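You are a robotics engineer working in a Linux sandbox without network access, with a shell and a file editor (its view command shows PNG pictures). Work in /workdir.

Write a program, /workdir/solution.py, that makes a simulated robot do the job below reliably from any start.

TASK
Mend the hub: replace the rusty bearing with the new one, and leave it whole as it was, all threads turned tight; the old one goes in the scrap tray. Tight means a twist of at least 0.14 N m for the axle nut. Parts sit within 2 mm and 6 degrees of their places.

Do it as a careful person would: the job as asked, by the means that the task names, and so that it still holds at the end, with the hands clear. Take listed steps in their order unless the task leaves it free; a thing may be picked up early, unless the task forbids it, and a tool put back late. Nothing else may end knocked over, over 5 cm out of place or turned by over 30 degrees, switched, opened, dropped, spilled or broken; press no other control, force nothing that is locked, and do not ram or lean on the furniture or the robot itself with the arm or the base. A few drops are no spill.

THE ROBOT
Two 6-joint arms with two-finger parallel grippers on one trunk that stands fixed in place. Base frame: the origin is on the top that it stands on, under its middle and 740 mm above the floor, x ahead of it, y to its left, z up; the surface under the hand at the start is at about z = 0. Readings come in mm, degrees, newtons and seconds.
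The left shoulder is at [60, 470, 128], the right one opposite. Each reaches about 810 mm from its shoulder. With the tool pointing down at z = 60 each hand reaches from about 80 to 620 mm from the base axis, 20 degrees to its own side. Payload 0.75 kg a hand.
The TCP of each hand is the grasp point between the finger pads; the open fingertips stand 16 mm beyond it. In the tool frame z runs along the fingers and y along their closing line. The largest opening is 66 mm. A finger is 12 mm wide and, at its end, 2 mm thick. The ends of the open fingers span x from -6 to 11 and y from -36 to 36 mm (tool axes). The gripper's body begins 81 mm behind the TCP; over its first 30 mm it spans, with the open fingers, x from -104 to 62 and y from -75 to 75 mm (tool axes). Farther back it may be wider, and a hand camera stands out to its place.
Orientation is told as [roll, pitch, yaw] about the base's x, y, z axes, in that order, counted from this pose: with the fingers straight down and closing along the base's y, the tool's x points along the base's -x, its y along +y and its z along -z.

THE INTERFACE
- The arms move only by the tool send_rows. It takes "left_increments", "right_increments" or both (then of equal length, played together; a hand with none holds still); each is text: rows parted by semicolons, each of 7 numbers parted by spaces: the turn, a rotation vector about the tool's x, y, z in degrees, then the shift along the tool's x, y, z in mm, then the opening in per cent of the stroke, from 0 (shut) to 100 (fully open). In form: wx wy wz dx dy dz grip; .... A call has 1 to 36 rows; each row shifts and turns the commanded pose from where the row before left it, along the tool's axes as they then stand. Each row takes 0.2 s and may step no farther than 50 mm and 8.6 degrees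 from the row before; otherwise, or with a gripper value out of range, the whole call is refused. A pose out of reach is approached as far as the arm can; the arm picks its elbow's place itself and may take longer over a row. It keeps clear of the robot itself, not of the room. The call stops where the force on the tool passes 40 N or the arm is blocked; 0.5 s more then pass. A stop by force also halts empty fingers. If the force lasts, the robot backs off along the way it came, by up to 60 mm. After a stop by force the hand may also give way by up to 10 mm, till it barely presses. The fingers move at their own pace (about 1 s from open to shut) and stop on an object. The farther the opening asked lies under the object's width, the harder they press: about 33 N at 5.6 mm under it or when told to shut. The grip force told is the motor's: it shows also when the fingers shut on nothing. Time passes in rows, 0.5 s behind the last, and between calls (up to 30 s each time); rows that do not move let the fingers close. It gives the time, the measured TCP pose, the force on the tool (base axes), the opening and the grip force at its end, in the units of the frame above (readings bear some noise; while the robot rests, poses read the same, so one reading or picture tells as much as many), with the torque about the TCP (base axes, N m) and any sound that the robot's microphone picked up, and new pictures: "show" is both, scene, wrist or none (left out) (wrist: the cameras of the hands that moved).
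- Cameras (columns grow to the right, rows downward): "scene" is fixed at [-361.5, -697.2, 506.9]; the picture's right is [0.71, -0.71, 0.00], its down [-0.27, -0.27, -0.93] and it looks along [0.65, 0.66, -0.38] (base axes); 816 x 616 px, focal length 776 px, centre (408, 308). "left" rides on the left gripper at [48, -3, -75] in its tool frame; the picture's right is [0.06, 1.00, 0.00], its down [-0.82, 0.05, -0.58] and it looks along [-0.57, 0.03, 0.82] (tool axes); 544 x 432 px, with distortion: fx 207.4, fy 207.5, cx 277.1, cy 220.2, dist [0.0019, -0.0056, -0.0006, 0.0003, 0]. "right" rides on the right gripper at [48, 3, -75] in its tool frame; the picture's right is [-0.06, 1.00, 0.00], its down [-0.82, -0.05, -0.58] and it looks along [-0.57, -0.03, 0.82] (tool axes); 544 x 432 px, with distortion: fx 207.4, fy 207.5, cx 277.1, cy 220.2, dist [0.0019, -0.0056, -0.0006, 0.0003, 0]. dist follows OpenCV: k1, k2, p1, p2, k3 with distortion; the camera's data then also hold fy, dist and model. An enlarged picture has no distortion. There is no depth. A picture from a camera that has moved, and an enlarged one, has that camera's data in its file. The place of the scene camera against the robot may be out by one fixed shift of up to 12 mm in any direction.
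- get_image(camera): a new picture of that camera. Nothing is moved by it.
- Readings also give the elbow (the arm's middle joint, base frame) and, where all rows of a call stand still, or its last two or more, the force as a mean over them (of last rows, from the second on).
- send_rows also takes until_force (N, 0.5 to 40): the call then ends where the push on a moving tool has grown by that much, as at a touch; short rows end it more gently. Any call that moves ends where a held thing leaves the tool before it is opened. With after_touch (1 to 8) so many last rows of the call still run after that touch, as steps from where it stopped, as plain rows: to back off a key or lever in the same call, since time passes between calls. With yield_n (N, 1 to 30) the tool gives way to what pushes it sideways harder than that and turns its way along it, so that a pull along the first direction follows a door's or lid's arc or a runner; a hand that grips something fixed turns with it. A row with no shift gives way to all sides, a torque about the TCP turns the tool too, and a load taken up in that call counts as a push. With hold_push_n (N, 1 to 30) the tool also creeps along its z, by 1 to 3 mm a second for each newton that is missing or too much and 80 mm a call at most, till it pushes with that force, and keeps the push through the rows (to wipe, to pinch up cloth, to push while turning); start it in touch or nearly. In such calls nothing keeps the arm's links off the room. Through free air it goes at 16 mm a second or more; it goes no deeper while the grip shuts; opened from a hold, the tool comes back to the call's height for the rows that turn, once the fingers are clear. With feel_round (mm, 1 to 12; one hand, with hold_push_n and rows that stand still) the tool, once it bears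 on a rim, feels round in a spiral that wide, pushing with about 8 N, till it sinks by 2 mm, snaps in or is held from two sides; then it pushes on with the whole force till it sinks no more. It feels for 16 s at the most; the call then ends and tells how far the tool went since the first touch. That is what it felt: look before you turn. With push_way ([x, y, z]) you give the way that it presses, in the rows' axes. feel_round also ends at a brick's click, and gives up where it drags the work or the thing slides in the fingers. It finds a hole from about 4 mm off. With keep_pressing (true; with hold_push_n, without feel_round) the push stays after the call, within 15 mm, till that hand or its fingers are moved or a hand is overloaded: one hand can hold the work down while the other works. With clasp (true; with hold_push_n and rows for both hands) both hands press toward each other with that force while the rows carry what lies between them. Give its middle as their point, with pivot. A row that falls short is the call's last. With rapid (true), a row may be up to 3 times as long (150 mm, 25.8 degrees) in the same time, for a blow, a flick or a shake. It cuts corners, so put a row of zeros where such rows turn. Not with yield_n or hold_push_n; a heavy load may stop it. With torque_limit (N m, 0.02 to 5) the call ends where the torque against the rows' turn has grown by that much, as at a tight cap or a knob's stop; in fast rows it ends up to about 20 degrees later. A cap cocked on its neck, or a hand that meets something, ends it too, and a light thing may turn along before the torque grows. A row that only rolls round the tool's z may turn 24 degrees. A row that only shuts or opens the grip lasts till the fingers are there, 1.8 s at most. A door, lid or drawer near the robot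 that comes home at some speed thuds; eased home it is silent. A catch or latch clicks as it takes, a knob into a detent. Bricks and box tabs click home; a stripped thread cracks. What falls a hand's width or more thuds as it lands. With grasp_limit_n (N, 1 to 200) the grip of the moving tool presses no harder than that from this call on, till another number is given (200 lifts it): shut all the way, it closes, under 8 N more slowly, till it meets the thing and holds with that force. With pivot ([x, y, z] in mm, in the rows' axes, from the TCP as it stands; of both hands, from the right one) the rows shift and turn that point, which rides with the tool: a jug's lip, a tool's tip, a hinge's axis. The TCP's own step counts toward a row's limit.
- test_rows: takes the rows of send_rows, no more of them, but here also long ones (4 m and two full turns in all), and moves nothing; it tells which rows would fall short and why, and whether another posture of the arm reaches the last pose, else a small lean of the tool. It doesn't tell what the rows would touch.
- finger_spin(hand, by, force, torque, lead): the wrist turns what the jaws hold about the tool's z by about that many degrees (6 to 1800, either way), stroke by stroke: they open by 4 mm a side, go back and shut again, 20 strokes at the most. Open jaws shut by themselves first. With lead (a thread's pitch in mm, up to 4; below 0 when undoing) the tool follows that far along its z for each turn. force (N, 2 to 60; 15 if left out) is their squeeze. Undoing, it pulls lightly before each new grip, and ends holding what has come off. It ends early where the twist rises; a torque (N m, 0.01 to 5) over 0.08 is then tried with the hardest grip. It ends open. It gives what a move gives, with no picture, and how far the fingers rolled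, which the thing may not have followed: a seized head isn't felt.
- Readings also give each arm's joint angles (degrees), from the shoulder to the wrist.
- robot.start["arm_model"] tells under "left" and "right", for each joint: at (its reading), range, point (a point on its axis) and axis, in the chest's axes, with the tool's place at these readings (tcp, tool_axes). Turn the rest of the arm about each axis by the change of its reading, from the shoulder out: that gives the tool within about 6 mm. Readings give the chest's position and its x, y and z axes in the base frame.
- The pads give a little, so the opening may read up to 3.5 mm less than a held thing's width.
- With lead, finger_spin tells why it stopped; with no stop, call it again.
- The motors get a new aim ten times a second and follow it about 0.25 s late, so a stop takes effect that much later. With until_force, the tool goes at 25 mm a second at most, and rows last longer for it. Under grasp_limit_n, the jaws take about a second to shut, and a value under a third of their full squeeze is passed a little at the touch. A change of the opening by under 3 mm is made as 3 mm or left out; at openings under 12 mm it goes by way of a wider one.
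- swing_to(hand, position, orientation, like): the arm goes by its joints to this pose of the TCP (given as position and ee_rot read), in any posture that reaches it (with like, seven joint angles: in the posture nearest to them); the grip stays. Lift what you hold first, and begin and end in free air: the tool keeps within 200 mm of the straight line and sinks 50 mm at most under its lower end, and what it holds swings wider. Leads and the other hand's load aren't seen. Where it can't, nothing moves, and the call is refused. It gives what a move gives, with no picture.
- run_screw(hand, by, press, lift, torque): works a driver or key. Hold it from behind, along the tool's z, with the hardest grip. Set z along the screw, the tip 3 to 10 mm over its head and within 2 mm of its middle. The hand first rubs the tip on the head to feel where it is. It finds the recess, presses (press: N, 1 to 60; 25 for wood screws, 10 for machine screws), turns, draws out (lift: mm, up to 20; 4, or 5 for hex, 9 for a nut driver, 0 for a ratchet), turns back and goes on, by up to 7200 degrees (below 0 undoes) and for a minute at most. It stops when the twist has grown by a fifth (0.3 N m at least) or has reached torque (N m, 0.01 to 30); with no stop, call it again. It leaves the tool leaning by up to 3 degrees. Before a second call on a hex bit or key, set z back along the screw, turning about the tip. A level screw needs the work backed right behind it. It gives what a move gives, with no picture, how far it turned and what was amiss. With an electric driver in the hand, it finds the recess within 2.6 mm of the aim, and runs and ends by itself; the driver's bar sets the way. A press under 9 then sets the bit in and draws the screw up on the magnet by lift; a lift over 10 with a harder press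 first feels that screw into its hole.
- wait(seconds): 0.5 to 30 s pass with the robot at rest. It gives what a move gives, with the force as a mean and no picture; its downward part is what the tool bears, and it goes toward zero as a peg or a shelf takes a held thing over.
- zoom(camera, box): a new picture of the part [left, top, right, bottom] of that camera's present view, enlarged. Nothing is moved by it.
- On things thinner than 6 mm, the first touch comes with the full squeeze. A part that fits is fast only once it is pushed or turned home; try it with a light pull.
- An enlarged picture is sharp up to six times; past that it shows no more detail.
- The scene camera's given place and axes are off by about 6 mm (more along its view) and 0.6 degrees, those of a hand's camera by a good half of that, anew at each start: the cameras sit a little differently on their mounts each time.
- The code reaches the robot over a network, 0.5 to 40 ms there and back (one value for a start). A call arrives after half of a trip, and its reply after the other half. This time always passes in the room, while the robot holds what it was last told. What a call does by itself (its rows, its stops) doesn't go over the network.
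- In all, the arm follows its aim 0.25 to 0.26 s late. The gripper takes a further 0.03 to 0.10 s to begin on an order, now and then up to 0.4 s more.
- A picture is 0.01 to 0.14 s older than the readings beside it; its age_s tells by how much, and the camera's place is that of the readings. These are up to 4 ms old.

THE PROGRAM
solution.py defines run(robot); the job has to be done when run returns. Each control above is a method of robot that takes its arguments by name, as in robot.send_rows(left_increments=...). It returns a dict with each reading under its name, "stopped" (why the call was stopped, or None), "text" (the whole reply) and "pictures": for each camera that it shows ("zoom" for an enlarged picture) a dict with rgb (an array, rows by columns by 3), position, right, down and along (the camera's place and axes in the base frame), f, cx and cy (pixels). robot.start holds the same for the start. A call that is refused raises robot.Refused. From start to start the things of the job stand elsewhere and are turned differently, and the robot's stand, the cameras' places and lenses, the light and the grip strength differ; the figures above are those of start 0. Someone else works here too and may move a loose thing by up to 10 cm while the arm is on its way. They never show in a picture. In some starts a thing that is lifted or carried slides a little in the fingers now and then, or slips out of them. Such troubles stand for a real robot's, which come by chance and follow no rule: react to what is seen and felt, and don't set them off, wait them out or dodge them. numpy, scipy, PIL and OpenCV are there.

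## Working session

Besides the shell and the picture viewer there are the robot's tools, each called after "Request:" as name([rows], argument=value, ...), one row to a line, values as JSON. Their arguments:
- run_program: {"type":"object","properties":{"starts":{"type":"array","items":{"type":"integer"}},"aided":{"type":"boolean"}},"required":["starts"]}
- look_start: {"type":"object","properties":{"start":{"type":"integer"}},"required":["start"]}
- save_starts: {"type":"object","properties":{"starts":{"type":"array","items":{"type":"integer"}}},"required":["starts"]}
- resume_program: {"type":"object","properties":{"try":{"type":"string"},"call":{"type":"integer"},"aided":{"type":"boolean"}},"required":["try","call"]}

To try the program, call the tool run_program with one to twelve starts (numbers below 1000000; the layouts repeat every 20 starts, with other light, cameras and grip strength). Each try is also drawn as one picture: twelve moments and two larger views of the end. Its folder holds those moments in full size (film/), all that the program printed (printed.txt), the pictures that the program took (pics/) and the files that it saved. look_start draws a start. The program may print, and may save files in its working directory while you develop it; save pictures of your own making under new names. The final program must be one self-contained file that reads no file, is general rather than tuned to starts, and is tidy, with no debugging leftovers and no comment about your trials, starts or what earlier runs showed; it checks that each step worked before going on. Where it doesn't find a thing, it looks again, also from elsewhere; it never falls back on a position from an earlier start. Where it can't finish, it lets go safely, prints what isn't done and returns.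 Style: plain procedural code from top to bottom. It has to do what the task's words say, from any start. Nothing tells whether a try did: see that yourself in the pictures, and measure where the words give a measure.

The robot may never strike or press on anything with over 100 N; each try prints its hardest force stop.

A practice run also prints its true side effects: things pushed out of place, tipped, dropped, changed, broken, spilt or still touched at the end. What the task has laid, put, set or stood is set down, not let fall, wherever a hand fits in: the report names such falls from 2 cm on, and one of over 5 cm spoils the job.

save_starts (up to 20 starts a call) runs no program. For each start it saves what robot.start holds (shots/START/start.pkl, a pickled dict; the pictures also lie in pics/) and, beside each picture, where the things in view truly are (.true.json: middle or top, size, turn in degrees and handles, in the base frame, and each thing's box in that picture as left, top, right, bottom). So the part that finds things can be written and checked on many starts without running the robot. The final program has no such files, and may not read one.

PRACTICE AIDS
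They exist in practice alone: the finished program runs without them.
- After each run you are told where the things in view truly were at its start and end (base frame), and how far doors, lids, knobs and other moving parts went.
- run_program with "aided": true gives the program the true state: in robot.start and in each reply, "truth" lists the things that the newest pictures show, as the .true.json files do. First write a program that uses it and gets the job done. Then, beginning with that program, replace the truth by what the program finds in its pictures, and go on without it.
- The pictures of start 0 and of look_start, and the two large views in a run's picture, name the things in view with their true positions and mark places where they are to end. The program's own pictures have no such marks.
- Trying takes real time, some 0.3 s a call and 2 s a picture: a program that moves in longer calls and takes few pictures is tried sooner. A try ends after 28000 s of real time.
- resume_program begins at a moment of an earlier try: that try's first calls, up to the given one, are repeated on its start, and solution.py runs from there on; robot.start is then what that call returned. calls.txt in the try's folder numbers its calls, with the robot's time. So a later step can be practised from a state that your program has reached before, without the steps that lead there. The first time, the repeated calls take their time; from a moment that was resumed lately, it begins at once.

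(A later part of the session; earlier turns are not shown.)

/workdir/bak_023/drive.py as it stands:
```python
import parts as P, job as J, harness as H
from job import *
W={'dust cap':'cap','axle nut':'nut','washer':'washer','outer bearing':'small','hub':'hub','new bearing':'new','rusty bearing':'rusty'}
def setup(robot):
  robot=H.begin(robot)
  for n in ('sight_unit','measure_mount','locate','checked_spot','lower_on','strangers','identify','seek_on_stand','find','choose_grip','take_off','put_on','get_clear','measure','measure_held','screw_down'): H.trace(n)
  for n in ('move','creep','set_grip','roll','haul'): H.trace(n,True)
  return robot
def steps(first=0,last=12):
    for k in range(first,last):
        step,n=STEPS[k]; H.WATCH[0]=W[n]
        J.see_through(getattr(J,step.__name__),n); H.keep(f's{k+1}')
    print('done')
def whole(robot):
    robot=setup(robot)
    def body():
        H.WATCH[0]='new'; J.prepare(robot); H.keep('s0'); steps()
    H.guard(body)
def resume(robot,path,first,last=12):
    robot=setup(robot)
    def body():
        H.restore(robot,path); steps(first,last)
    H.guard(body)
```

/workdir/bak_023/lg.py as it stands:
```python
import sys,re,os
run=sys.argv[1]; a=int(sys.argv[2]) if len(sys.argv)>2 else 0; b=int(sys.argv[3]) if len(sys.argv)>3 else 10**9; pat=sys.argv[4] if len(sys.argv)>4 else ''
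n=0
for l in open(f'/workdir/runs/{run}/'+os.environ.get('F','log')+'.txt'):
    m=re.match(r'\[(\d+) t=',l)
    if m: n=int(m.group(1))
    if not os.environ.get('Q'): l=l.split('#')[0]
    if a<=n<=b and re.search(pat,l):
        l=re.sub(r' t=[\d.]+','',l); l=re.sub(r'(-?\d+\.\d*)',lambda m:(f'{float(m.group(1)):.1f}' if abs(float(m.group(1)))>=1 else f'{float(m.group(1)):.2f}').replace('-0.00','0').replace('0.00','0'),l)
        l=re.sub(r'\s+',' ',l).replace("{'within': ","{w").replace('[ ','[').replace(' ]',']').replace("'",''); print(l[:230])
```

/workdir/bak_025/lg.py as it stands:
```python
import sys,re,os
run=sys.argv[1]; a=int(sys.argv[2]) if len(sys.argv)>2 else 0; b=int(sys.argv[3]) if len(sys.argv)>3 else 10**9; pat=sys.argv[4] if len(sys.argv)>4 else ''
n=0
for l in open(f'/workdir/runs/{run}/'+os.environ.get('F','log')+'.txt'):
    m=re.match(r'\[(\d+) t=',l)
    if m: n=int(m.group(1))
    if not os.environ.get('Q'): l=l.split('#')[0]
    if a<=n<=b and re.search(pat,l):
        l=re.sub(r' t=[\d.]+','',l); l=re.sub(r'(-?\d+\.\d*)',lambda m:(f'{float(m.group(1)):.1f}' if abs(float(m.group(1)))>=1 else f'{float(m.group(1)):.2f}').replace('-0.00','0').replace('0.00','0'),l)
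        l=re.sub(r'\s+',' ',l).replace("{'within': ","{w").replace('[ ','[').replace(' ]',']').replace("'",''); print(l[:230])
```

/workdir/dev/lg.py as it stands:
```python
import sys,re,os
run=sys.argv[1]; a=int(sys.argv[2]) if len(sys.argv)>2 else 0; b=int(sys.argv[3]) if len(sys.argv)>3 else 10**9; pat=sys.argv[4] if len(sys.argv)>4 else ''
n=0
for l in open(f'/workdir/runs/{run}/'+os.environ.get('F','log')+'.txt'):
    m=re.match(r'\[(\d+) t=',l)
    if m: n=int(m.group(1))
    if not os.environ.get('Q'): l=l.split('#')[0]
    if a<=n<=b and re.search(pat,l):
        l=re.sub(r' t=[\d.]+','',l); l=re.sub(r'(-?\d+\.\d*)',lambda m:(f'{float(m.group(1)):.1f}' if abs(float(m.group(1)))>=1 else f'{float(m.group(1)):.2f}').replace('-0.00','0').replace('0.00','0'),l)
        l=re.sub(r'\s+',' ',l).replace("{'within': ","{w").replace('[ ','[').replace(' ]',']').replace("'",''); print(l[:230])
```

Request:
run_program(starts=[360,362,365,367,370,373,375,376], aided=true)

```text
start 360: the program ran to its end; ended at 916 s after 815 calls; force stops 0; side effects: none; picture: runs/032_start360/film.png
truly, at the start (base frame, mm): new bearing middle [134.0, -224.0, 8.0], turned 44.0 degrees; trailer hub middle [175.0, -100.0, 67.0], turned -90.0 degrees; dust cap middle [175.0, -100.0, 100.0], turned -90.0 degrees; scrap tray top [205.0, 130.0, 4.0], turned -90.0 degrees; fuse holder middle [270.0, 645.0, 10.0], turned -90.0 degrees; leaflet middle [533.0, -214.0, 133.0], turned -90.0 degrees
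truly, at the end (base frame, mm): new bearing middle [134.0, -224.0, 8.0], turned 44.0 degrees; trailer hub middle [19.0, -150.0, 20.0], turned -142.0 degrees; small bearing middle [183.0, -286.0, 8.0], turned -75.0 degrees; thrust washer middle [300.0, -240.0, 2.0], turned 81.0 degrees; axle nut middle [227.0, -233.0, 7.0], turned -93.0 degrees; dust cap middle [304.0, -158.0, 19.0], turned -16.0 degrees; rusty bearing middle [205.0, 113.0, 12.0], turned -98.0 degrees; scrap tray top [205.0, 130.0, 4.0], turned -90.0 degrees; scrap tray middle [205.0, 130.0, 14.0], turned -90.0 degrees; fuse holder middle [270.0, 645.0, 10.0], turned -90.0 degrees; leaflet middle [533.0, -214.0, 133.0], turned -90.0 degrees
[78] INJECTED at r=108 /dust  406 -185 19 t0 y-144
[112] it cannot be found /dust  406 -185 19 t0 y-144
[152] it cannot be found /dust  406 -185 19 t0 y-144
[332] INJECTED at r=60 /axle  173 -236 7 t0 y105
[415] INJECTED at r=75 /thrus 257 -208 2 t180 y160
[506] INJECTED at r=26 /small 175 -100 95 t7 y-85
[616] INJECTED at r=20 /trail 174 -100 67 t0 y-90
[753] INJECTED at r=112 /rusty 188 -2 8 t0 y-86

start 362: the program ran to its end; ended at 673 s after 509 calls; force stops 0; side effects: none; picture: runs/032_start362/film.png
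truly, at the start (base frame, mm): new bearing middle [140.0, -231.0, 8.0], turned -54.0 degrees; trailer hub middle [175.0, -100.0, 67.0], turned -90.0 degrees; dust cap middle [175.0, -100.0, 100.0], turned -90.0 degrees; scrap tray top [205.0, 130.0, 4.0], turned -90.0 degrees; leaflet middle [473.0, -102.0, 133.0], turned -96.0 degrees; fuse holder middle [270.0, 645.0, 10.0], turned -90.0 degrees; pushrod middle [280.0, -640.0, 42.0], turned -90.0 degrees; pushrod middle [280.0, -680.0, 42.0], turned -90.0 degrees
truly, at the end (base frame, mm): new bearing middle [140.0, -231.0, 8.0], turned -54.0 degrees; trailer hub middle [175.0, -101.0, 67.0], turned -90.0 degrees; small bearing middle [175.0, -100.0, 87.0], turned -90.0 degrees; thrust washer middle [175.0, -100.0, 96.0], turned -90.0 degrees; axle nut middle [212.0, -125.0, 76.0], turned -176.0 degrees; dust cap middle [-27.0, -218.0, 19.0], turned -40.0 degrees; scrap tray top [205.0, 130.0, 4.0], turned -90.0 degrees; leaflet middle [473.0, -102.0, 133.0], turned -96.0 degrees; fuse holder middle [270.0, 645.0, 10.0], turned -90.0 degrees; scrap tray middle [205.0, 130.0, 14.0], turned -90.0 degrees; pushrod middle [280.0, -640.0, 42.0], turned -90.0 degrees
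[79] INJECTED at r=76 /dust  179 -267 19 t180 y-155
[132] it lay awkwardly and has to  /dust  15 -224 28 t91 y-110
[181] it lay awkwardly and has to  /dust  -27 -218 19 t0 y-40
[216] it cannot be found /dust  -27 -218 19 t0 y-40
[248] it cannot be found /dust  -27 -218 19 t0 y-40
[283] it cannot be found /dust  -27 -218 19 t0 y-40
[316] it cannot be found /dust  -27 -218 19 t0 y-40
LOST dust cap
[415] INJECTED at r=25 /axle  212 -125 76 t90 y-176
[430] the fingers cannot get at it /axle  212 -125 76 t90 y-176
[445] the fingers cannot get at it /axle  212 -125 76 t90 y-176
[460] the fingers cannot get at it /axle  212 -125 76 t90 y-176
[475] the fingers cannot get at it /axle  212 -125 76 t90 y-176
[490] the fingers cannot get at it /axle  212 -125 76 t90 y-176
[505] the fingers cannot get at it /axle  212 -125 76 t90 y-176
LOST axle nut

start 365: the program ran to its end; ended at 1344 s after 1073 calls; force stops 0; side effects: none; picture: runs/032_start365/film.png
truly, at the start (base frame, mm): new bearing middle [221.0, -214.0, 8.0], turned -7.0 degrees; trailer hub middle [175.0, -100.0, 67.0], turned -90.0 degrees; dust cap middle [175.0, -100.0, 100.0], turned -90.0 degrees; scrap tray top [205.0, 130.0, 4.0], turned -90.0 degrees; fuse holder middle [270.0, 645.0, 10.0], turned -90.0 degrees; leaflet middle [434.0, -36.0, 133.0], turned -100.0 degrees; pushrod middle [280.0, -640.0, 42.0], turned -90.0 degrees; pushrod middle [280.0, -680.0, 42.0], turned -90.0 degrees
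truly, at the end (base frame, mm): new bearing middle [221.0, -214.0, 8.0], turned -7.0 degrees; trailer hub middle [111.0, -254.0, 20.0], turned -25.0 degrees; small bearing middle [42.0, -261.0, 8.0], turned -127.0 degrees; thrust washer middle [198.0, -286.0, 2.0], turned 16.0 degrees; axle nut middle [246.0, -388.0, 7.0], turned 104.0 degrees; rusty bearing middle [204.0, 113.0, 12.0], turned -88.0 degrees; scrap tray top [205.0, 130.0, 4.0], turned -90.0 degrees; scrap tray middle [205.0, 130.0, 14.0], turned -90.0 degrees; leaflet middle [435.0, -36.0, 133.0], turned -100.0 degrees; fuse holder middle [270.0, 645.0, 10.0], turned -90.0 degrees
[73] INJECTED at r=106 /dust  91 -340 19 t0 y-81
[213] INJECTED at r=68 /axle  159 -198 7 t180 y170
[261] it lay awkwardly and has to  /axle  231 -375 7 t180 y179
[303] it lay awkwardly and has to  /axle  229 -374 7 t180 y90
[335] it is not seen in the finger /axle  230 -372 32 t148 y87
[359] it is not where it was /axle  231 -346 7 t180 y89
[392] it is not seen in the finger /axle  229 -371 31 t148 y87
[435] it is not seen in the finger /axle  233 -373 30 t148 y86
LOST axle nut
[478] INJECTED at r=44 /thrus 187 -145 64 t0 y154
[565] INJECTED at r=34 /small 175 -100 95 t4 y-93
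[669] INJECTED at r=35 /trail 161 -120 93 t73 y-34
[712] it cannot be found /trail 111 -254 20 t180 y-25
[754] it cannot be found /trail 111 -254 20 t180 y-25
[797] it cannot be found /trail 111 -254 20 t180 y-25
[847] it cannot be found /trail 111 -254 20 t180 y-25
[890] it cannot be found /trail 111 -254 20 t180 y-25
[932] it cannot be found /trail 111 -254 20 t180 y-25
LOST hub
[998] INJECTED at r=27 /rusty 175 -100 54 t3 y-90

start 367: the program ran to its end; ended at 1161 s after 945 calls; force stops 0; side effects: none; picture: runs/032_start367/film.png
truly, at the start (base frame, mm): new bearing middle [67.0, -114.0, 8.0], turned -28.0 degrees; trailer hub middle [175.0, -200.0, 67.0], turned -90.0 degrees; dust cap middle [175.0, -200.0, 100.0], turned -90.0 degrees; scrap tray top [205.0, 30.0, 4.0], turned -90.0 degrees; fuse holder middle [270.0, 545.0, 10.0], turned -90.0 degrees; leaflet middle [527.0, -296.0, 133.0], turned -100.0 degrees
truly, at the end (base frame, mm): 
[76] INJECTED at r=20 /dust  175 -200 101 t0 y-81
[214] INJECTED at r=86 /axle  244 -392 14 t90 y119
[268] it lay awkwardly and has to  /axle  246 -443 7 t0 y-82
[346] INJECTED at r=27 /thrus 221 -188 64 t0 y141
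[436] INJECTED at r=22 /small 175 -201 95 t8 y-92
[546] INJECTED at r=71 /trail 351 -215 26 t172 y-97
[591] it cannot be found /trail 351 -215 26 t172 y-97
[637] it cannot be found /trail 351 -215 26 t172 y-97
[682] it cannot be found /trail 351 -215 26 t172 y-97
[730] it cannot be found /trail 351 -215 26 t172 y-97
[770] it cannot be found /trail 351 -215 26 t172 y-97
[821] it cannot be found /trail 351 -215 26 t172 y-97
LOST hub
[885] INJECTED at r=92 /rusty 175 -200 50 t0 y-90

start 370: the program ran to its end; ended at 1697 s after 1269 calls; force stops 0; side effects: trailer hub is still touched; rusty bearing was dropped, not set down; picture: runs/032_start370/film.png
truly, at the start (base frame, mm): new bearing middle [186.0, -289.0, 8.0], turned -83.0 degrees; trailer hub middle [175.0, -100.0, 67.0], turned -90.0 degrees; dust cap middle [175.0, -100.0, 100.0], turned -90.0 degrees; scrap tray top [205.0, 130.0, 4.0], turned -90.0 degrees; fuse holder middle [270.0, 645.0, 10.0], turned -90.0 degrees; leaflet middle [515.0, -175.0, 133.0], turned -70.0 degrees; pushrod middle [280.0, -640.0, 42.0], turned -90.0 degrees
truly, at the end (base frame, mm): 
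[76] INJECTED at r=22 /dust  182 -102 103 t11 y-86
[120] it cannot be found /dust  182 -102 103 t11 y-86
[167] it cannot be found /dust  182 -102 103 t11 y-86
[208] it cannot be found /dust  182 -102 103 t11 y-86
[247] it cannot be found /dust  182 -102 103 t11 y-86
[294] it cannot be found /dust  182 -102 103 t11 y-86
[474] INJECTED at r=91 /axle  123 -220 7 t180 y19
[520] it is not seen in the finger /axle  -5 -285 33 t148 y55
[579] it lay awkwardly and has to  /axle  1 -294 14 t90 y111
[627] it lay awkwardly and has to  /axle  -8 -291 13 t143 y22
[666] it is not seen in the finger /axle  -6 -290 32 t147 y112
[712] it is not seen in the finger /axle  -8 -287 33 t148 y167
[755] it is not seen in the finger /axle  -8 -280 36 t149 y167
LOST axle nut
[794] INJECTED at r=74 /thrus 155 -157 64 t0 y-89
[878] INJECTED at r=26 /small 175 -100 93 t5 y-92
[986] INJECTED at r=60 /trail -2 -71 65 t94 y169
[994] the arm did not get through  /trail 0 -71 64 t94 y171
[1019] it cannot be found /trail 0 -71 64 t94 y171
[1055] it cannot be found /trail 0 -71 64 t95 y171
[1090] it cannot be found /trail 0 -71 64 t95 y171
[1126] it cannot be found /trail 0 -71 64 t95 y171
[1159] it cannot be found /trail 0 -71 64 t95 y172
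[1197] it cannot be found /trail 0 -71 64 t95 y172
LOST hub
[1262] INJECTED at r=109 /rusty 200 -10 12 t165 y120

start 373: the program ran to its end; ended at 1801 s after 1496 calls; force stops 0; side effects: rusty bearing was dropped, not set down; picture: runs/032_start373/film.png
truly, at the start (base frame, mm): new bearing middle [204.0, -242.0, 8.0], turned 25.0 degrees; trailer hub middle [175.0, -100.0, 67.0], turned -90.0 degrees; dust cap middle [175.0, -100.0, 100.0], turned -90.0 degrees; scrap tray top [205.0, 130.0, 4.0], turned -90.0 degrees; fuse holder middle [270.0, 645.0, 10.0], turned -90.0 degrees; pushrod middle [280.0, -640.0, 42.0], turned -90.0 degrees; leaflet middle [428.0, -9.0, 133.0], turned -81.0 degrees; pushrod middle [280.0, -680.0, 42.0], turned -90.0 degrees
truly, at the end (base frame, mm): new bearing middle [204.0, -244.0, 8.0], turned 25.0 degrees; trailer hub middle [16.0, -155.0, 20.0], turned -69.0 degrees; small bearing middle [314.0, -338.0, 21.0], turned 148.0 degrees; thrust washer middle [331.0, -328.0, 2.0], turned 45.0 degrees; axle nut middle [296.0, -352.0, 14.0], turned 3.0 degrees; dust cap middle [118.0, -237.0, 19.0], turned -95.0 degrees; rusty bearing middle [210.0, 58.0, 19.0], turned 63.0 degrees; scrap tray top [206.0, 140.0, 4.0], turned -89.0 degrees; scrap tray middle [206.0, 140.0, 14.0], turned -89.0 degrees; leaflet middle [451.0, -5.0, 133.0], turned -76.0 degrees; fuse holder middle [270.0, 645.0, 10.0], turned -90.0 degrees
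[72] INJECTED at r=102 /dust  109 -293 21 t172 y115
[122] it lay awkwardly and has to  /dust  -1 -290 28 t91 y114
[172] it lay awkwardly and has to  /dust  35 -285 19 t0 y12
[317] INJECTED at r=35 /axle  256 -149 7 t180 y69
[345] the fingers did not get hold /axle  265 -133 7 t179 y69
[406] it lay awkwardly and has to  /axle  314 -337 14 t90 y-152
[453] it lay awkwardly and has to  /axle  307 -339 14 t141 y5
[492] it is not seen in the finger /axle  301 -339 27 t147 y-151
[538] it is not seen in the finger /axle  300 -340 25 t146 y83
[597] it lay awkwardly and has to  /axle  317 -339 14 t90 y28
LOST axle nut
[628] INJECTED at r=55 /thrus 187 -190 2 t0 y4
[668] it slipped out of the finger /thrus 329 -328 23 t57 y50
[694] it cannot be found /thrus 331 -328 2 t0 y46
[731] it cannot be found /thrus 331 -328 2 t0 y46
[762] it cannot be found /thrus 331 -328 2 t0 y46
[802] it cannot be found /thrus 331 -328 2 t0 y46
[834] it cannot be found /thrus 331 -328 2 t0 y46
LOST washer
[875] INJECTED at r=72 /small 205 -153 80 t56 y-126
[919] it lay awkwardly and has to  /small 314 -338 21 t70 y148
[951] it cannot be found /small 314 -338 21 t70 y148
[974] the fingers cannot get at it /small 314 -338 21 t70 y148
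[1007] it cannot be found /small 314 -338 21 t70 y148
[1045] it cannot be found /small 314 -338 21 t70 y148
[1080] it cannot be found /small 314 -338 21 t70 y148
LOST outer bearing
[1137] INJECTED at r=81 /trail 95 -113 42 t27 y-70
[1260] INJECTED at r=45 /rusty 210 58 19 t129 y63
[1295] it cannot be found /rusty 210 58 19 t129 y63
[1337] it cannot be found /rusty 210 58 19 t129 y63
[1373] it cannot be found /rusty 210 58 19 t129 y63
[1416] it cannot be found /rusty 210 58 19 t129 y63
[1452] it cannot be found /rusty 210 58 19 t129 y63
[1492] it cannot be found /rusty 210 58 19 t129 y63
LOST rusty bearing

start 375: the program ran to its end; ended at 791 s after 654 calls; force stops 0; side effects: none; picture: runs/032_start375/film.png
truly, at the start (base frame, mm): new bearing middle [226.0, -296.0, 8.0], turned -104.0 degrees; trailer hub middle [175.0, -150.0, 67.0], turned -90.0 degrees; dust cap middle [175.0, -150.0, 100.0], turned -90.0 degrees; scrap tray top [205.0, 80.0, 4.0], turned -90.0 degrees; fuse holder middle [270.0, 595.0, 10.0], turned -90.0 degrees; pushrod middle [280.0, -690.0, 42.0], turned -90.0 degrees; pushrod middle [280.0, -730.0, 42.0], turned -90.0 degrees; pushrod middle [280.0, -770.0, 42.0], turned -90.0 degrees; pushrod holder middle [280.0, -790.0, 16.0], turned -90.0 degrees; pushrod middle [280.0, -810.0, 42.0], turned -90.0 degrees
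truly, at the end (base frame, mm): new bearing middle [226.0, -296.0, 8.0], turned -104.0 degrees; trailer hub middle [174.0, -151.0, 67.0], turned -86.0 degrees; small bearing middle [175.0, -150.0, 89.0], turned -90.0 degrees; thrust washer middle [151.0, -179.0, 88.0], turned 28.0 degrees; dust cap middle [362.0, -233.0, 19.0], turned -179.0 degrees; scrap tray top [205.0, 80.0, 4.0], turned -90.0 degrees; fuse holder middle [270.0, 595.0, 10.0], turned -90.0 degrees; scrap tray middle [205.0, 80.0, 14.0], turned -90.0 degrees; leaflet middle [543.0, -41.0, 133.0], turned -99.0 degrees
[75] INJECTED at r=119 /dust  265 -210 19 t0 y176
[217] INJECTED at r=60 /axle  221 -135 69 t0 y-82
[252] the fingers did not get hold /axle  225 -126 66 t4 y-65
[288] the fingers did not get hold /axle  220 -127 66 t5 y-63
[335] it lay awkwardly and has to  /axle  283 -389 7 t0 y-133
[412] INJECTED at r=68 /thrus 151 -179 88 t4 y28
[451] it cannot be found /thrus 151 -179 88 t4 y28
[487] it cannot be found /thrus 151 -179 88 t4 y28
[530] it cannot be found /thrus 151 -179 88 t4 y28
[573] it cannot be found /thrus 151 -179 88 t4 y28
[616] it cannot be found /thrus 151 -179 88 t4 y28
[650] it is not where it was /thrus 151 -179 88 t4 y28
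LOST washer

start 376: the program ran to its end; ended at 826 s after 740 calls; force stops 0; side effects: none; picture: runs/032_start376/film.png
truly, at the start (base frame, mm): new bearing middle [148.0, -237.0, 8.0], turned -134.0 degrees; trailer hub middle [175.0, -100.0, 67.0], turned -90.0 degrees; dust cap middle [175.0, -100.0, 100.0], turned -90.0 degrees; scrap tray top [205.0, 130.0, 4.0], turned -90.0 degrees; fuse holder middle [270.0, 645.0, 10.0], turned -90.0 degrees; leaflet middle [557.0, -70.0, 133.0], turned -84.0 degrees; pushrod middle [280.0, -640.0, 42.0], turned -90.0 degrees
truly, at the end (base frame, mm): new bearing middle [148.0, -237.0, 8.0], turned -134.0 degrees; trailer hub middle [329.0, -131.0, 20.0], turned -10.0 degrees; small bearing middle [302.0, -249.0, 8.0], turned -177.0 degrees; thrust washer middle [72.0, -228.0, 2.0], turned 87.0 degrees; axle nut middle [230.0, -234.0, 7.0], turned -67.0 degrees; dust cap middle [42.0, -150.0, 19.0], turned 16.0 degrees; rusty bearing middle [203.0, 119.0, 12.0], turned -34.0 degrees; scrap tray top [204.0, 137.0, 4.0], turned -92.0 degrees; scrap tray middle [204.0, 137.0, 14.0], turned -92.0 degrees; fuse holder middle [270.0, 645.0, 10.0], turned -90.0 degrees; leaflet middle [557.0, -70.0, 133.0], turned -84.0 degrees
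[71] INJECTED at r=113 /dust  82 -139 19 t0 y-19
[215] INJECTED at r=31 /axle  219 -116 76 t90 y-78
[229] the fingers cannot get at it /axle  219 -116 76 t90 y-78
[277] it lay awkwardly and has to  /axle  296 -291 7 t0 y-52
[348] INJECTED at r=21 /thrus 172 -48 64 t0 y-162
[437] INJECTED at r=41 /small 188 -149 70 t0 y-82
[456] it is not where it was /small 188 -149 70 t0 y-82
[552] INJECTED at r=115 /trail 262 -118 22 t4 y-96
[688] INJECTED at r=60 /rusty 183 38 8 t0 y-38
```

```bash
cd /workdir/dev && python lg.py 032_start362 181 216 'strangers|identify|recognise \(dust|measure |view' | cut -c1-170 | head -14; echo; python lg.py 032_start360 78 112 'strangers|identify|recognise \(dust|measure ' | cut -c1-170 | head -12; echo;  python lg.py 032_start365 215 336 'identify|recognise \(axle|measure|choose|take_hold|set_grip \(0|lay_|PRINT|view' | cut -c1-180 | head -70
```

```text
[188] view 42 
[188] strangers . -> () 
[190] view 43 
[190] strangers . -> () 
[192] view 44 
[192] recognise (dust cap, {}, [205.0 -120.0 63.7], (0, 91, 180), 25) -> ([172.9 -88.2 92.8 -54.1 18.7 71.0], 0.31, -1.4) 
[192] recognise (dust cap, {}, [205.0 -120.0 63.7], range(15, 186, 19), 25) -> ([172.9 -88.2 92.8 -54.1 18.7 71.0], 0.31, -1.4) 
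[192] identify (dust cap, [205.0 -120.0 63.7], 25) -> False 
[194] view 45 
[194] strangers . -> () 
[196] view 46 
[196] recognise (dust cap, {}, [212.6 -109.7 63.7], (0, 91, 180), 25) -> ([173.9 -85.3 92.5 -54.0 19.2 70.4], 0.30, -1.4) 
[196] recognise (dust cap, {}, [212.6 -109.7 63.7], range(15, 186, 19), 25) -> ([173.9 -85.3 92.5 -54.0 19.2 70.4], 0.30, -1.4) 
[196] identify (dust cap, [212.6 -109.7 63.7], 25) -> False 

[83] measure (hub, 3) -> True 
[86] strangers . -> () 
[88] recognise (dust cap, {}, [219.2 -115.0 63.7], (0, 91, 180), 25) -> ([180.6 -93.1 92.1 -54.1 18.8 70.8], 0.30, -1.4) 
[88] recognise (dust cap, {}, [219.2 -115.0 63.7], range(15, 186, 19), 25) -> ([180.6 -93.1 92.1 -54.1 18.8 70.8], 0.30, -1.4) 
[88] identify (dust cap, [219.2 -115.0 63.7], 25) -> False 
[90] strangers . -> () 
[92] strangers . -> () 
[94] strangers . -> ([366.1 -185.7 0]) 
[96] recognise (dust cap, {}, [366.1 -185.7 0], (0, 91, 180), 25) -> ([387.5 -227.1 28.8 1.4 -57.3 -178.6], 0.16, -3.3) 
[96] identify (dust cap, [366.1 -185.7 0], 25) -> False 
[98] strangers . -> () 
[100] strangers . -> () 

[219] view 38 
[219] measure (hub, 3) -> True 
[220] view 39 
[222] view 40 
[224] view 41 
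[224] recognise (axle nut, {}, [152.6 -194.7 0], (0, 90, 180), 25) -> ([152.3 -195.1 12.0 0.06 0 20.6], 0.94, 7.1) 
[224] recognise (axle nut, {}, [152.6 -194.7 0], range(15, 186, 19), 25) -> ([152.3 -195.0 12.0 0.18 0.13 20.6], 0.94, 7.2) 
[226] view 42 
[226] measure (axle nut, 6, 1.0) -> True 
[226] identify (axle nut, [152.6 -194.7 0], 25) -> True 
[228] view 43 
[229] choose_grip (axle nut) -> (18.6, -69.7, 0, 1) 
[233] view 44 
[233] measure (axle nut, 8) -> True 
[239] view 45 
[239] measure (axle nut, 3) -> True 
[243] set_grip (0) -> None | tool [164.5 -195.7 23.3 0.15 -0.21 110.3] gap 8.1 F [-2.0, -1.3, 1.2] 
[243] take_hold (axle nut, 1) -> None 
[260] lay_down (axle nut, [235.9 -370.5 23.9 0 0 120.2]) -> None 
[261] lay_aside (axle nut, 0) RAISED it lay awkwardly and has to be gripped anew /axle 231 -375 7 t180 y179 
[261] PRINT axle nut: it lay awkwardly and has to be gripped anew /axle 231 -375 7 t180 y179 
[267] view 46 
[269] view 47 
[269] recognise (axle nut, {}, [225.0 -370.7 0], (0, 90, 180), 25) -> ([224.1 -371.6 12.1 0.04 -0.10 30.8], 0.82, 5.4) 
[271] view 48 
[271] measure (axle nut, 6, 1.0) -> True 
[271] identify (axle nut, [225.0 -370.7 0], 25) -> True 
[273] view 49 
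[274] choose_grip (axle nut) -> (66, 30.6, 0, 0) 
[278] view 50 
[278] measure (axle nut, 8) -> True 
[284] view 51 
[284] measure (axle nut, 3) -> True 
[288] set_grip (0) -> None | tool [225.0 -372.9 18.4 0.06 0.01 -149.4] gap 25.8 F [-1.2, -0.20, 0.80] 
[288] take_hold (axle nut, 0) -> None 
[294] view 52 
[294] measure_held (axle nut) -> None 
[302] lay_down (axle nut, [225.6 -374.7 17.3 0 0 120.2]) -> None 
[303] lay_aside (axle nut) RAISED it lay awkwardly and has to be gripped anew /axle 229 -374 7 t180 y90 
[303] PRINT axle nut: it lay awkwardly and has to be gripped anew /axle 229 -374 7 t180 y90 
[309] view 53 
[311] view 54 
[311] recognise (axle nut, {}, [224.7 -369.6 0], (0, 90, 180), 25) -> ([224.1 -370.6 11.9 0.01 -0.12 0.39], 0.89, 6.5) 
[313] view 55 
[313] measure (axle nut, 6, 1.0) -> True 
[313] identify (axle nut, [224.7 -369.6 0], 25) -> True 
[315] view 56 
[316] choose_grip (axle nut) -> (66, -59.7, -32, 0) 
[319] view 57 
[319] measure (axle nut, 8) -> True 
[325] view 58 
[325] measure (axle nut, 3) -> True 
[329] set_grip (0) -> None | tool [231.9 -376.7 17.5 14.6 -26.8 119.8] gap 25.8 F [-4.2, -5.2, 14.4] 
[329] take_hold (axle nut, 0) -> None 
[335] view 59 
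[335] measure_held (axle nut) RAISED it is not seen in the fingers /axle 230 -372 32 t148 y87 
[335] lay_aside (axle nut) RAISED it is not seen in the fingers /axle 230 -372 32 t148 y87 
[335] PRINT axle nut: it is not seen in the fingers /axle 230 -372 32 t148 y87 
```

```bash
cd /workdir; ls; ls dev; wc -l dev/*.py; cat solution.py; cat dev/build.py
```

```text
bak_023
bak_025
bak_031
dev
pics
runs
shots
solution.py
start0
__pycache__
a.png
arm.py
build.py
c1.py
c2.py
c3.py
c4.py
c5.py
c6.py
c7.py
c8.py
c9.py
cal.pkl
dbg.py
drive.py
edit.py
ex0.py
geo.py
harness.py
job.py
kin0.py
lg.py
lib0.py
log.txt
m0.png
m1.png
m1.py
maps.py
mont.py
parts.py
parts_old.py
shapes.py
solution_driver.py
steps.txt
survey.py
t1.py
t2.py
t3.py
t4.py
t5.py
t6.py
v1.py
v10.py
v11.py
v12.py
v13.py
v14.py
v15.py
v16.py
v17.py
v18.py
v19.py
v2.py
v20.py
v21.py
v22.py
v23.py
v3.py
v4.py
v5.py
v6.py
v7.py
v8.py
v9.py
vis0.py
   250 dev/arm.py
     7 dev/build.py
    25 dev/c1.py
    23 dev/c2.py
    32 dev/c3.py
    42 dev/c4.py
     9 dev/c5.py
    69 dev/c6.py
    12 dev/c7.py
    28 dev/c8.py
     6 dev/c9.py
    56 dev/dbg.py
   120 dev/drive.py
    11 dev/edit.py
    77 dev/ex0.py
   251 dev/geo.py
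    85 dev/harness.py
   548 dev/job.py
    18 dev/kin0.py
    10 dev/lg.py
    18 dev/lib0.py
     9 dev/m1.py
    18 dev/maps.py
     9 dev/mont.py
   283 dev/parts.py
   278 dev/parts_old.py
    43 dev/shapes.py
     5 dev/solution_driver.py
   150 dev/survey.py
    17 dev/t1.py
     8 dev/t2.py
    11 dev/t3.py
    19 dev/t4.py
    12 dev/t5.py
     8 dev/t6.py
     8 dev/v1.py
    18 dev/v10.py
     8 dev/v11.py
    15 dev/v12.py
    21 dev/v13.py
    21 dev/v14.py
    25 dev/v15.py
    17 dev/v16.py
    19 dev/v17.py
    11 dev/v18.py
     9 dev/v19.py
    23 dev/v2.py
    25 dev/v20.py
    26 dev/v21.py
    10 dev/v22.py
    10 dev/v23.py
    24 dev/v3.py
     9 dev/v4.py
    31 dev/v5.py
    11 dev/v6.py
    24 dev/v7.py
    28 dev/v8.py
     8 dev/v9.py
    87 dev/vis0.py
  3055 total
import sys
sys.path.insert(0,'/workdir/dev')
import drive
def run(robot):
    drive.slipping(robot)
import re
out=[]
for n in ('geo','shapes','arm','survey','parts','job'):
    s=open(f'/workdir/dev/{n}.py').read()
    s=re.sub(r'^from (geo|shapes|arm|survey|parts) import \*\n','',s,flags=re.M).strip('\n')
    out.append(s)
open('/workdir/solution.py','w').write('\n\n\n'.join(out)+'\n')
```

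```bash
cd /workdir/dev; cat geo.py shapes.py
```

```text
from functools import cache
from types import SimpleNamespace

import cv2
import numpy as np
from scipy.optimize import least_squares
from scipy.spatial.transform import Rotation

UP = np.array([0.0, 0.0, 1.0])


# ---------------------------------------------------------------- poses (4 x 4, mm, degrees)

def frame(position=(0, 0, 0), turn=(0, 0, 0)):
    """A pose from a position and a rotation vector or matrix."""
    pose = np.eye(4)
    turn = np.asarray(turn, float)
    pose[:3, :3] = turn if turn.ndim == 2 else Rotation.from_rotvec(turn, degrees=True).as_matrix()
    pose[:3, 3] = position
    return pose


def inverse(pose):
    return frame(-pose[:3, 3] @ pose[:3, :3], pose[:3, :3].T)


def carry(pose, points):
    return np.asarray(points, float) @ pose[:3, :3].T + pose[:3, 3]


def nudged(pose, step):
    """The pose shifted by step[:3] and turned about its own origin by step[3:], in base axes."""
    return frame(pose[:3, 3] + step[:3], frame(turn=step[3:])[:3, :3] @ pose[:3, :3])


def step_between(a, b):
    turn = Rotation.from_matrix(b[:3, :3] @ a[:3, :3].T).as_rotvec(degrees=True)
    return np.r_[b[:3, 3] - a[:3, 3], turn]


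def raised(pose, height):
    return frame(pose[:3, 3] + height * UP, pose[:3, :3])


def tilt_of(pose):
    return np.degrees(np.arccos(np.clip(pose[2, 2], -1, 1)))


def azimuth(vector):
    return np.degrees(np.arctan2(vector[1], vector[0]))


def apart(a, b):
    """The level distance between two places."""
    return np.hypot(a[..., 0] - b[..., 0], a[..., 1] - b[..., 1])


def unit(vectors):
    return vectors / np.maximum(np.linalg.norm(vectors, axis=-1, keepdims=True), 1e-9)


def wrap(angle, period=360.0):
    return (angle + period / 2) % period - period / 2


# ---------------------------------------------------------------- shapes of the parts

def solid(profile, sides=48, at=(0, 0), stretch=(1, 1), phase=0.0):
    """Faces and edges of a turned or prismatic shape.

    The profile runs outward over the top, down the wall and back underneath, as
    (radius, height, kind); kind 2 is a crease that shows, 1 shows only as an outline, 0 never.
    """
    radius, height, kind = np.array(profile, float).T
    angle = np.radians(phase) + np.arange(sides + 1) * 2 * np.pi / sides
    mesh = np.dstack([at[0] + stretch[0] * np.outer(radius, np.cos(angle)),
                      at[1] + stretch[1] * np.outer(radius, np.sin(angle)),
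                      np.outer(height, np.ones(sides + 1))])
    faces = np.stack([mesh[:-1, :-1], mesh[1:, :-1], mesh[1:, 1:], mesh[:-1, 1:]], axis=2)
    normal = unit(np.cross(faces[:, :, 2] - faces[:, :, 0], faces[:, :, 3] - faces[:, :, 1]))
    edges = []
    for i in range(len(radius) - 1):
        for j in range(sides):
            if kind[i] and i:
                edges.append((mesh[i, j], mesh[i, j + 1], normal[i - 1, j], normal[i, j], kind[i]))
            if kind[i] and abs(height[i] - height[i + 1]) > 3:
                edges.append((mesh[i, j], mesh[i + 1, j], normal[i, j - 1], normal[i, j], 1 + (sides == 6)))
    samples = []
    for a, b, one, other, sort in edges:
        length = np.linalg.norm(b - a)
        count = max(1, round(length / 2))
        samples += [np.r_[a + (b - a) * (k + 0.5) / count, (b - a) / length, one, other, sort] for k in range(count)]
    return {"faces": faces.reshape(-1, 4, 3), "edges": np.array(samples).reshape(-1, 13)}


def joined(*shapes):
    return {key: np.concatenate([shape[key] for shape in shapes]) for key in ("faces", "edges")}


def moved(shape, pose):
    edges = shape["edges"]
    turned = [edges[:, k:k + 3] @ pose[:3, :3].T for k in (3, 6, 9)]
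    return {"faces": carry(pose, shape["faces"]),
            "edges": np.column_stack([carry(pose, edges[:, :3]), *turned, edges[:, 12]])}


def hidden(eye, points, faces):
    """Which points lie behind one of the faces."""
    faces, rays = faces - eye, points - eye
    normal = unit(np.cross(faces[:, 2] - faces[:, 0], faces[:, 3] - faces[:, 1]))
    offset = (normal * faces[:, 0]).sum(1)
    faces, normal, offset = faces[offset < 0], normal[offset < 0], offset[offset < 0]
    behind = rays @ normal.T * (1 - 1.0 / np.linalg.norm(rays, axis=1))[:, None] < offset
    for k in range(4):
        behind &= rays @ np.cross(faces[:, k], faces[:, (k + 1) % 4]).T <= 0
    return behind.any(1)


# ---------------------------------------------------------------- pictures

def camera_pose(picture):
    axes = np.column_stack([picture["right"], picture["down"], picture["along"]])
    return frame(picture["position"], Rotation.from_matrix(axes).as_matrix())


def make_view(picture, pose, blinds=np.zeros((0, 4, 3))):
    """A picture with its camera's pose and the faces (the fingers) that stand in its way."""
    tone = cv2.GaussianBlur(100 * np.log(picture["rgb"].astype(np.float32) + 30), (0, 0), 0.7)
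    return dict(picture, pose=pose, tone=tone, blinds=blinds)


def project(view, points):
    local = carry(inverse(view["pose"]), points)
    depth = np.maximum(local[..., 2], 1e-3)
    x, y = np.clip(local[..., 0] / depth, -2, 2), np.clip(local[..., 1] / depth, -2, 2)
    if "dist" in view:
        k1, k2, p1, p2, k3 = view["dist"]
        r2 = x * x + y * y
        gain = 1 + r2 * (k1 + r2 * (k2 + r2 * k3))
        x, y = (x * gain + 2 * p1 * x * y + p2 * (r2 + 2 * x * x),
                y * gain + p1 * (r2 + 2 * y * y) + 2 * p2 * x * y)
    return np.stack([view["f"] * x + view["cx"], view.get("fy", view["f"]) * y + view["cy"]], axis=-1) - 0.5


def ground(view, pixel, height):
    """Where the line of sight through a pixel meets a level plane."""
    ray = view["pose"][:3, :3] @ [(pixel[0] + 0.5 - view["cx"]) / view["f"], (pixel[1] + 0.5 - view["cy"]) / view["f"], 1]
    eye = view["pose"][:3, 3]
    return eye + ray * (height - eye[2]) / min(ray[2], -1e-3)


def inside(view, pixels, margin=3):
    size = np.array(view["rgb"].shape[1::-1])
    return ((pixels > margin) & (pixels < size - 1 - margin)).all(-1)


def sample(image, pixels):
    pixels = pixels.astype(np.float32)
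    return cv2.remap(image, pixels[..., 0], pixels[..., 1], cv2.INTER_LINEAR, borderMode=cv2.BORDER_REPLICATE)


def visible_edges(view, shape, pose, others=()):
    """Points and directions (in the shape's own frame) of the edges that the view should show."""
    placed = moved(shape, pose)
    edges, eye = placed["edges"], view["pose"][:3, 3]
    sight = unit(eye - edges[:, :3])
    one, other = (sight * edges[:, 6:9]).sum(1), (sight * edges[:, 9:12]).sum(1)
    shown = (one * other < 0) | ((edges[:, 12] == 2) & (one > 0) & (other > 0))
    shown = np.flatnonzero(shown & inside(view, project(view, edges[:, :3])))
    faces = np.concatenate([placed["faces"], view["blinds"]] + [carry(p, s["faces"]) for s, p in others])
    return shape["edges"][shown[~hidden(eye, edges[shown, :3], faces)], :6]


def edge_normals(view, pose, edges):
    pixels = project(view, carry(pose, edges[:, :3]))
    along = unit(project(view, carry(pose, edges[:, :3] + 0.1 * edges[:, 3:])) - pixels)
    return pixels, along[:, ::-1] * [-1, 1]


def nearest_edges(view, pixels, normals, reach):
    """Distance along each normal to the picture's edge there, and that edge's strength."""
    steps = np.arange(-np.ceil(reach) - 1, np.ceil(reach) + 1.1, 0.5)
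    line = pixels[:, None] + steps[:, None] * normals[:, None]
    aside = (normals[:, ::-1] * [-1, 1])[:, None]
    tone = sum(sample(view["tone"], line + k * aside) for k in (-1.2, 0, 1.2)) / 3
    slope = np.linalg.norm(tone[:, 2:] - tone[:, :-2], axis=2)
    peaks = slope[:, 1:-1] * ((slope[:, 1:-1] >= slope[:, 2:]) & (slope[:, 1:-1] > slope[:, :-2]))
    best = np.argmax(np.sqrt(peaks) * np.exp(-0.5 * (steps[2:-2] / reach) ** 2), axis=1)
    a, b, c = (slope[np.arange(len(best)), best + k] for k in range(3))
    return steps[2:-2][best] + np.clip(0.25 * (a - c) / np.minimum(a - 2 * b + c, -1e-6), -0.5, 0.5), b * peaks.any(1)


def best_shifts(view, shape, pose, span, others=(), count=1, plane=(0, 1)):
    """The pose shifted along two axes, by up to span mm, so that its edges match best: (score, pose) pairs."""
    edges = visible_edges(view, shape, pose, others)
    if len(edges) < 12:
        return [(0.0, pose)]
    edges = edges[::1 + len(edges) // 160]
    pitch = span / 20
    steps = np.arange(-20, 21) * pitch
    shifts = np.dstack(np.meshgrid(steps, steps)).reshape(-1, 2) @ np.eye(3)[list(plane)]
    pixels = project(view, carry(pose, edges[:, :3]) + shifts[:, None])
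    normals = edge_normals(view, pose, edges)[1]
    blur = max(0.6, 0.5 * pitch * view["f"] / np.linalg.norm(pose[:3, 3] - view["pose"][:3, 3]))
    tone = cv2.GaussianBlur(view["tone"], (0, 0), blur)
    slope = np.linalg.norm(sample(tone, pixels + blur * normals) - sample(tone, pixels - blur * normals), axis=2)
    score = (slope / (slope + 15)).mean(1).reshape(41, 41)
    score = (score * (score == cv2.dilate(score, np.ones((5, 5))))).ravel()
    return [(score[k], frame(shifts[k]) @ pose) for k in np.argsort(-score)[:count]]


def fit(view, shape, pose, slack, others=(), reach=2.5):
    """Draw a shape onto the picture's edges, from up to reach mm off.

    slack holds how far it may plausibly shift and turn from the given pose. Returns the pose,
    the share of its edge points that the picture confirms, and how many points the view shows.
    """
    scale = view["f"] / np.linalg.norm(pose[:3, 3] - view["pose"][:3, 3])
    step, last = np.zeros(6), max(1.2, 0.45 * scale)
    for width in np.geomspace(max(last, reach * scale), last, 4).tolist() + [last]:
        edges = visible_edges(view, shape, nudged(pose, step), others)
        if len(edges) < 12:
            return pose, 0.0, 12
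        pixels, normals = edge_normals(view, nudged(pose, step), edges)
        offset, strength = nearest_edges(view, pixels, normals, width)
        aim = (pixels * normals).sum(1) + offset
        weight = np.clip((strength - 2) / 10, 0, 1)
        for _ in range(4):
            tries = [project(view, carry(nudged(pose, step + d), edges[:, :3])) for d in np.eye(7, 6, -1) * 0.02]
            miss, *rest = [aim - (t * normals).sum(1) for t in tries]
            gains = (miss - np.array(rest)).T / 0.02
            trust = weight / (1 + (3 * miss / width) ** 2) / (0.8 * last) ** 2
            prior = 1 / np.square(slack)
            step = step + np.linalg.solve(gains.T * trust @ gains + np.diag(prior), gains.T @ (trust * miss) - prior * step)
    good = (np.abs(miss) < 0.55 * last) & (weight > 0.3)
    return nudged(pose, step), good.mean(), len(good)


def best_turn(view, shape, pose, span, others=()):
    """The pose turned about its own axis, by up to span degrees, so that its edges match the picture best."""
    edges = visible_edges(view, shape, pose, others)
    edges = edges[np.abs(edges[:, 0] * edges[:, 3] + edges[:, 1] * edges[:, 4]) + np.abs(edges[:, 5]) > 0.9]
    if len(edges) < 6:
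        return pose
    tone = cv2.GaussianBlur(view["tone"], (0, 0), 0.7)
    poses, scores = [pose @ frame(turn=(0, 0, angle)) for angle in np.linspace(-span, span, 31)], []
    for turned in poses:
        pixels, normals = edge_normals(view, turned, edges)
        slope = np.linalg.norm(sample(tone, (pixels + normals)[None]) - sample(tone, (pixels - normals)[None]), axis=2)
        scores.append((slope / (slope + 15)).mean())
    return poses[int(np.argmax(scores))]
from geo import *

ROOT2 = np.sqrt(2)
PLATE = solid([(0, 10, 0), (0.99 * ROOT2, 10, 0), (ROOT2, 9.5, 1), (ROOT2, 1.3, 1), (0, 1.3, 0)],
              4, stretch=(50, 70), phase=45)
BLOCK = solid([(0, 36, 0), (20 * ROOT2, 36, 0), (20 * ROOT2, 10, 0)], 4, phase=45)
SPINDLE = solid([(0, 109, 0), (6.9, 109, 2), (8, 107.5, 1), (8, 95, 0), (9.5, 93.5, 1), (9.5, 73, 1),
                 (12.5, 60, 0), (12.5, 42, 0), (18, 42, 1), (18, 36, 0)], 32)
STUD_PLACES = [(x, y) for x in (-36.1, 36.1) for y in (-36.1, 36.1)]
STUDS = [solid([(0, 39.8, 0), (4, 39.8, 2), (5, 38.1, 1), (5, 16.7, 0)], 12, at=place) for place in STUD_PLACES]
HUB = joined(solid([(14.35, 0, 0), (14.35, 33.8, 2), (17.75, 33.8, 2), (22, 40, 0), (24.5, 40, 0), (25.2, 39, 0),
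                    (25.2, 34, 0), (28.5, 34, 0), (28.5, 18.7, 0), (31, 16.7, 0), (65, 16.7, 1), (66, 15.7, 1),
                    (66, 7.8, 1), (65, 6.8, 1), (28, 6.8, 0), (28, 0, 0), (14.35, 0, 0)]), *STUDS)
CAP = solid([(0, 38, 0), (24.35, 36.9, 2), (27.4, 31.8, 1), (27.4, 2.6, 1), (28.2, 2.6, 1), (28.8, 2, 1),
             (28.8, 0.5, 1), (28.2, 0, 1), (25.6, 0, 2), (25.6, 34, 0), (0, 34, 0)])
NUT = joined(solid([(11.7, 13, 0), (15, 13, 1), (15.88, 12, 1), (15.88, 0.8, 1), (15, 0, 1), (11.7, 0, 0)], 6),
             solid([(11.7, 0, 0), (9.75, 0, 2), (8.45, 1.3, 2), (8.45, 13, 2), (11.7, 13, 0)], 24))
WASHER = solid([(8.5, 0.9, 0), (8.5, 3.1, 1), (9.3, 4, 1), (18.6, 4, 1), (19.35, 3.1, 1), (19.35, 0.9, 1),
                (18.6, 0, 1), (9.3, 0, 1), (8.5, 0.9, 1), (8.5, 3.1, 0)])
SMALL = solid([(9.9, 0, 0), (9.9, 15, 2), (18.2, 15, 1), (19, 14.2, 1), (19, 12.8, 1), (16.6, 1.9, 1), (15.2, 0, 2),
               (9.9, 0, 2), (9.9, 15, 0)])
BEARING = solid([(13, 1.2, 0), (13.2, 15, 2), (18.65, 15, 2), (20.05, 13.1, 1), (22.35, 2, 1), (22.35, 1, 1),
                 (21.6, 0, 1), (14.2, 0, 2), (13, 1.2, 2), (13.2, 15, 0)])
STAND = joined(SPINDLE, BLOCK, PLATE)
CAPPED = joined(moved(HUB, frame((0, 0, 47))), moved(CAP, frame((0, 0, 81))))
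UNIT = joined(CAPPED, PLATE, BLOCK)
FINGER = np.array([(8.6, 0.1, 16), (23.5, 34.2, -62), (-32.3, 8.1, -70), (-1.8, 0, 16)])  # outline, from the pad's face


def finger_faces(gap):
    """What the fingers hide from the hand's camera, with a margin."""
    corners = FINGER + [(0.8, -0.6, 0.8), (1.5, 0, 0), (0, -2.5, 0), (-0.8, -0.6, 0.8)] + np.array([0, gap / 2, 0])
    return np.array([(corners * [1, side, 1])[::order] for side in (-1, 1) for order in (-1, 1)])


def finger_edges(gap):
    edges = []
    for side in (-1, 1):
        corners = (FINGER + [0, gap / 2, 0]) * [1, side, 1]
        for a, b, first, last, count in ((0, 3, 0.2, 0.8, 10), (0, 1, 0.03, 0.4, 14), (3, 2, 0.03, 0.4, 14)):
            way = corners[b] - corners[a]
            edges += [np.r_[corners[a] + share * way, unit(way), UP, -UP, 1] for share in np.linspace(first, last, count)]
    return np.array(edges)
```

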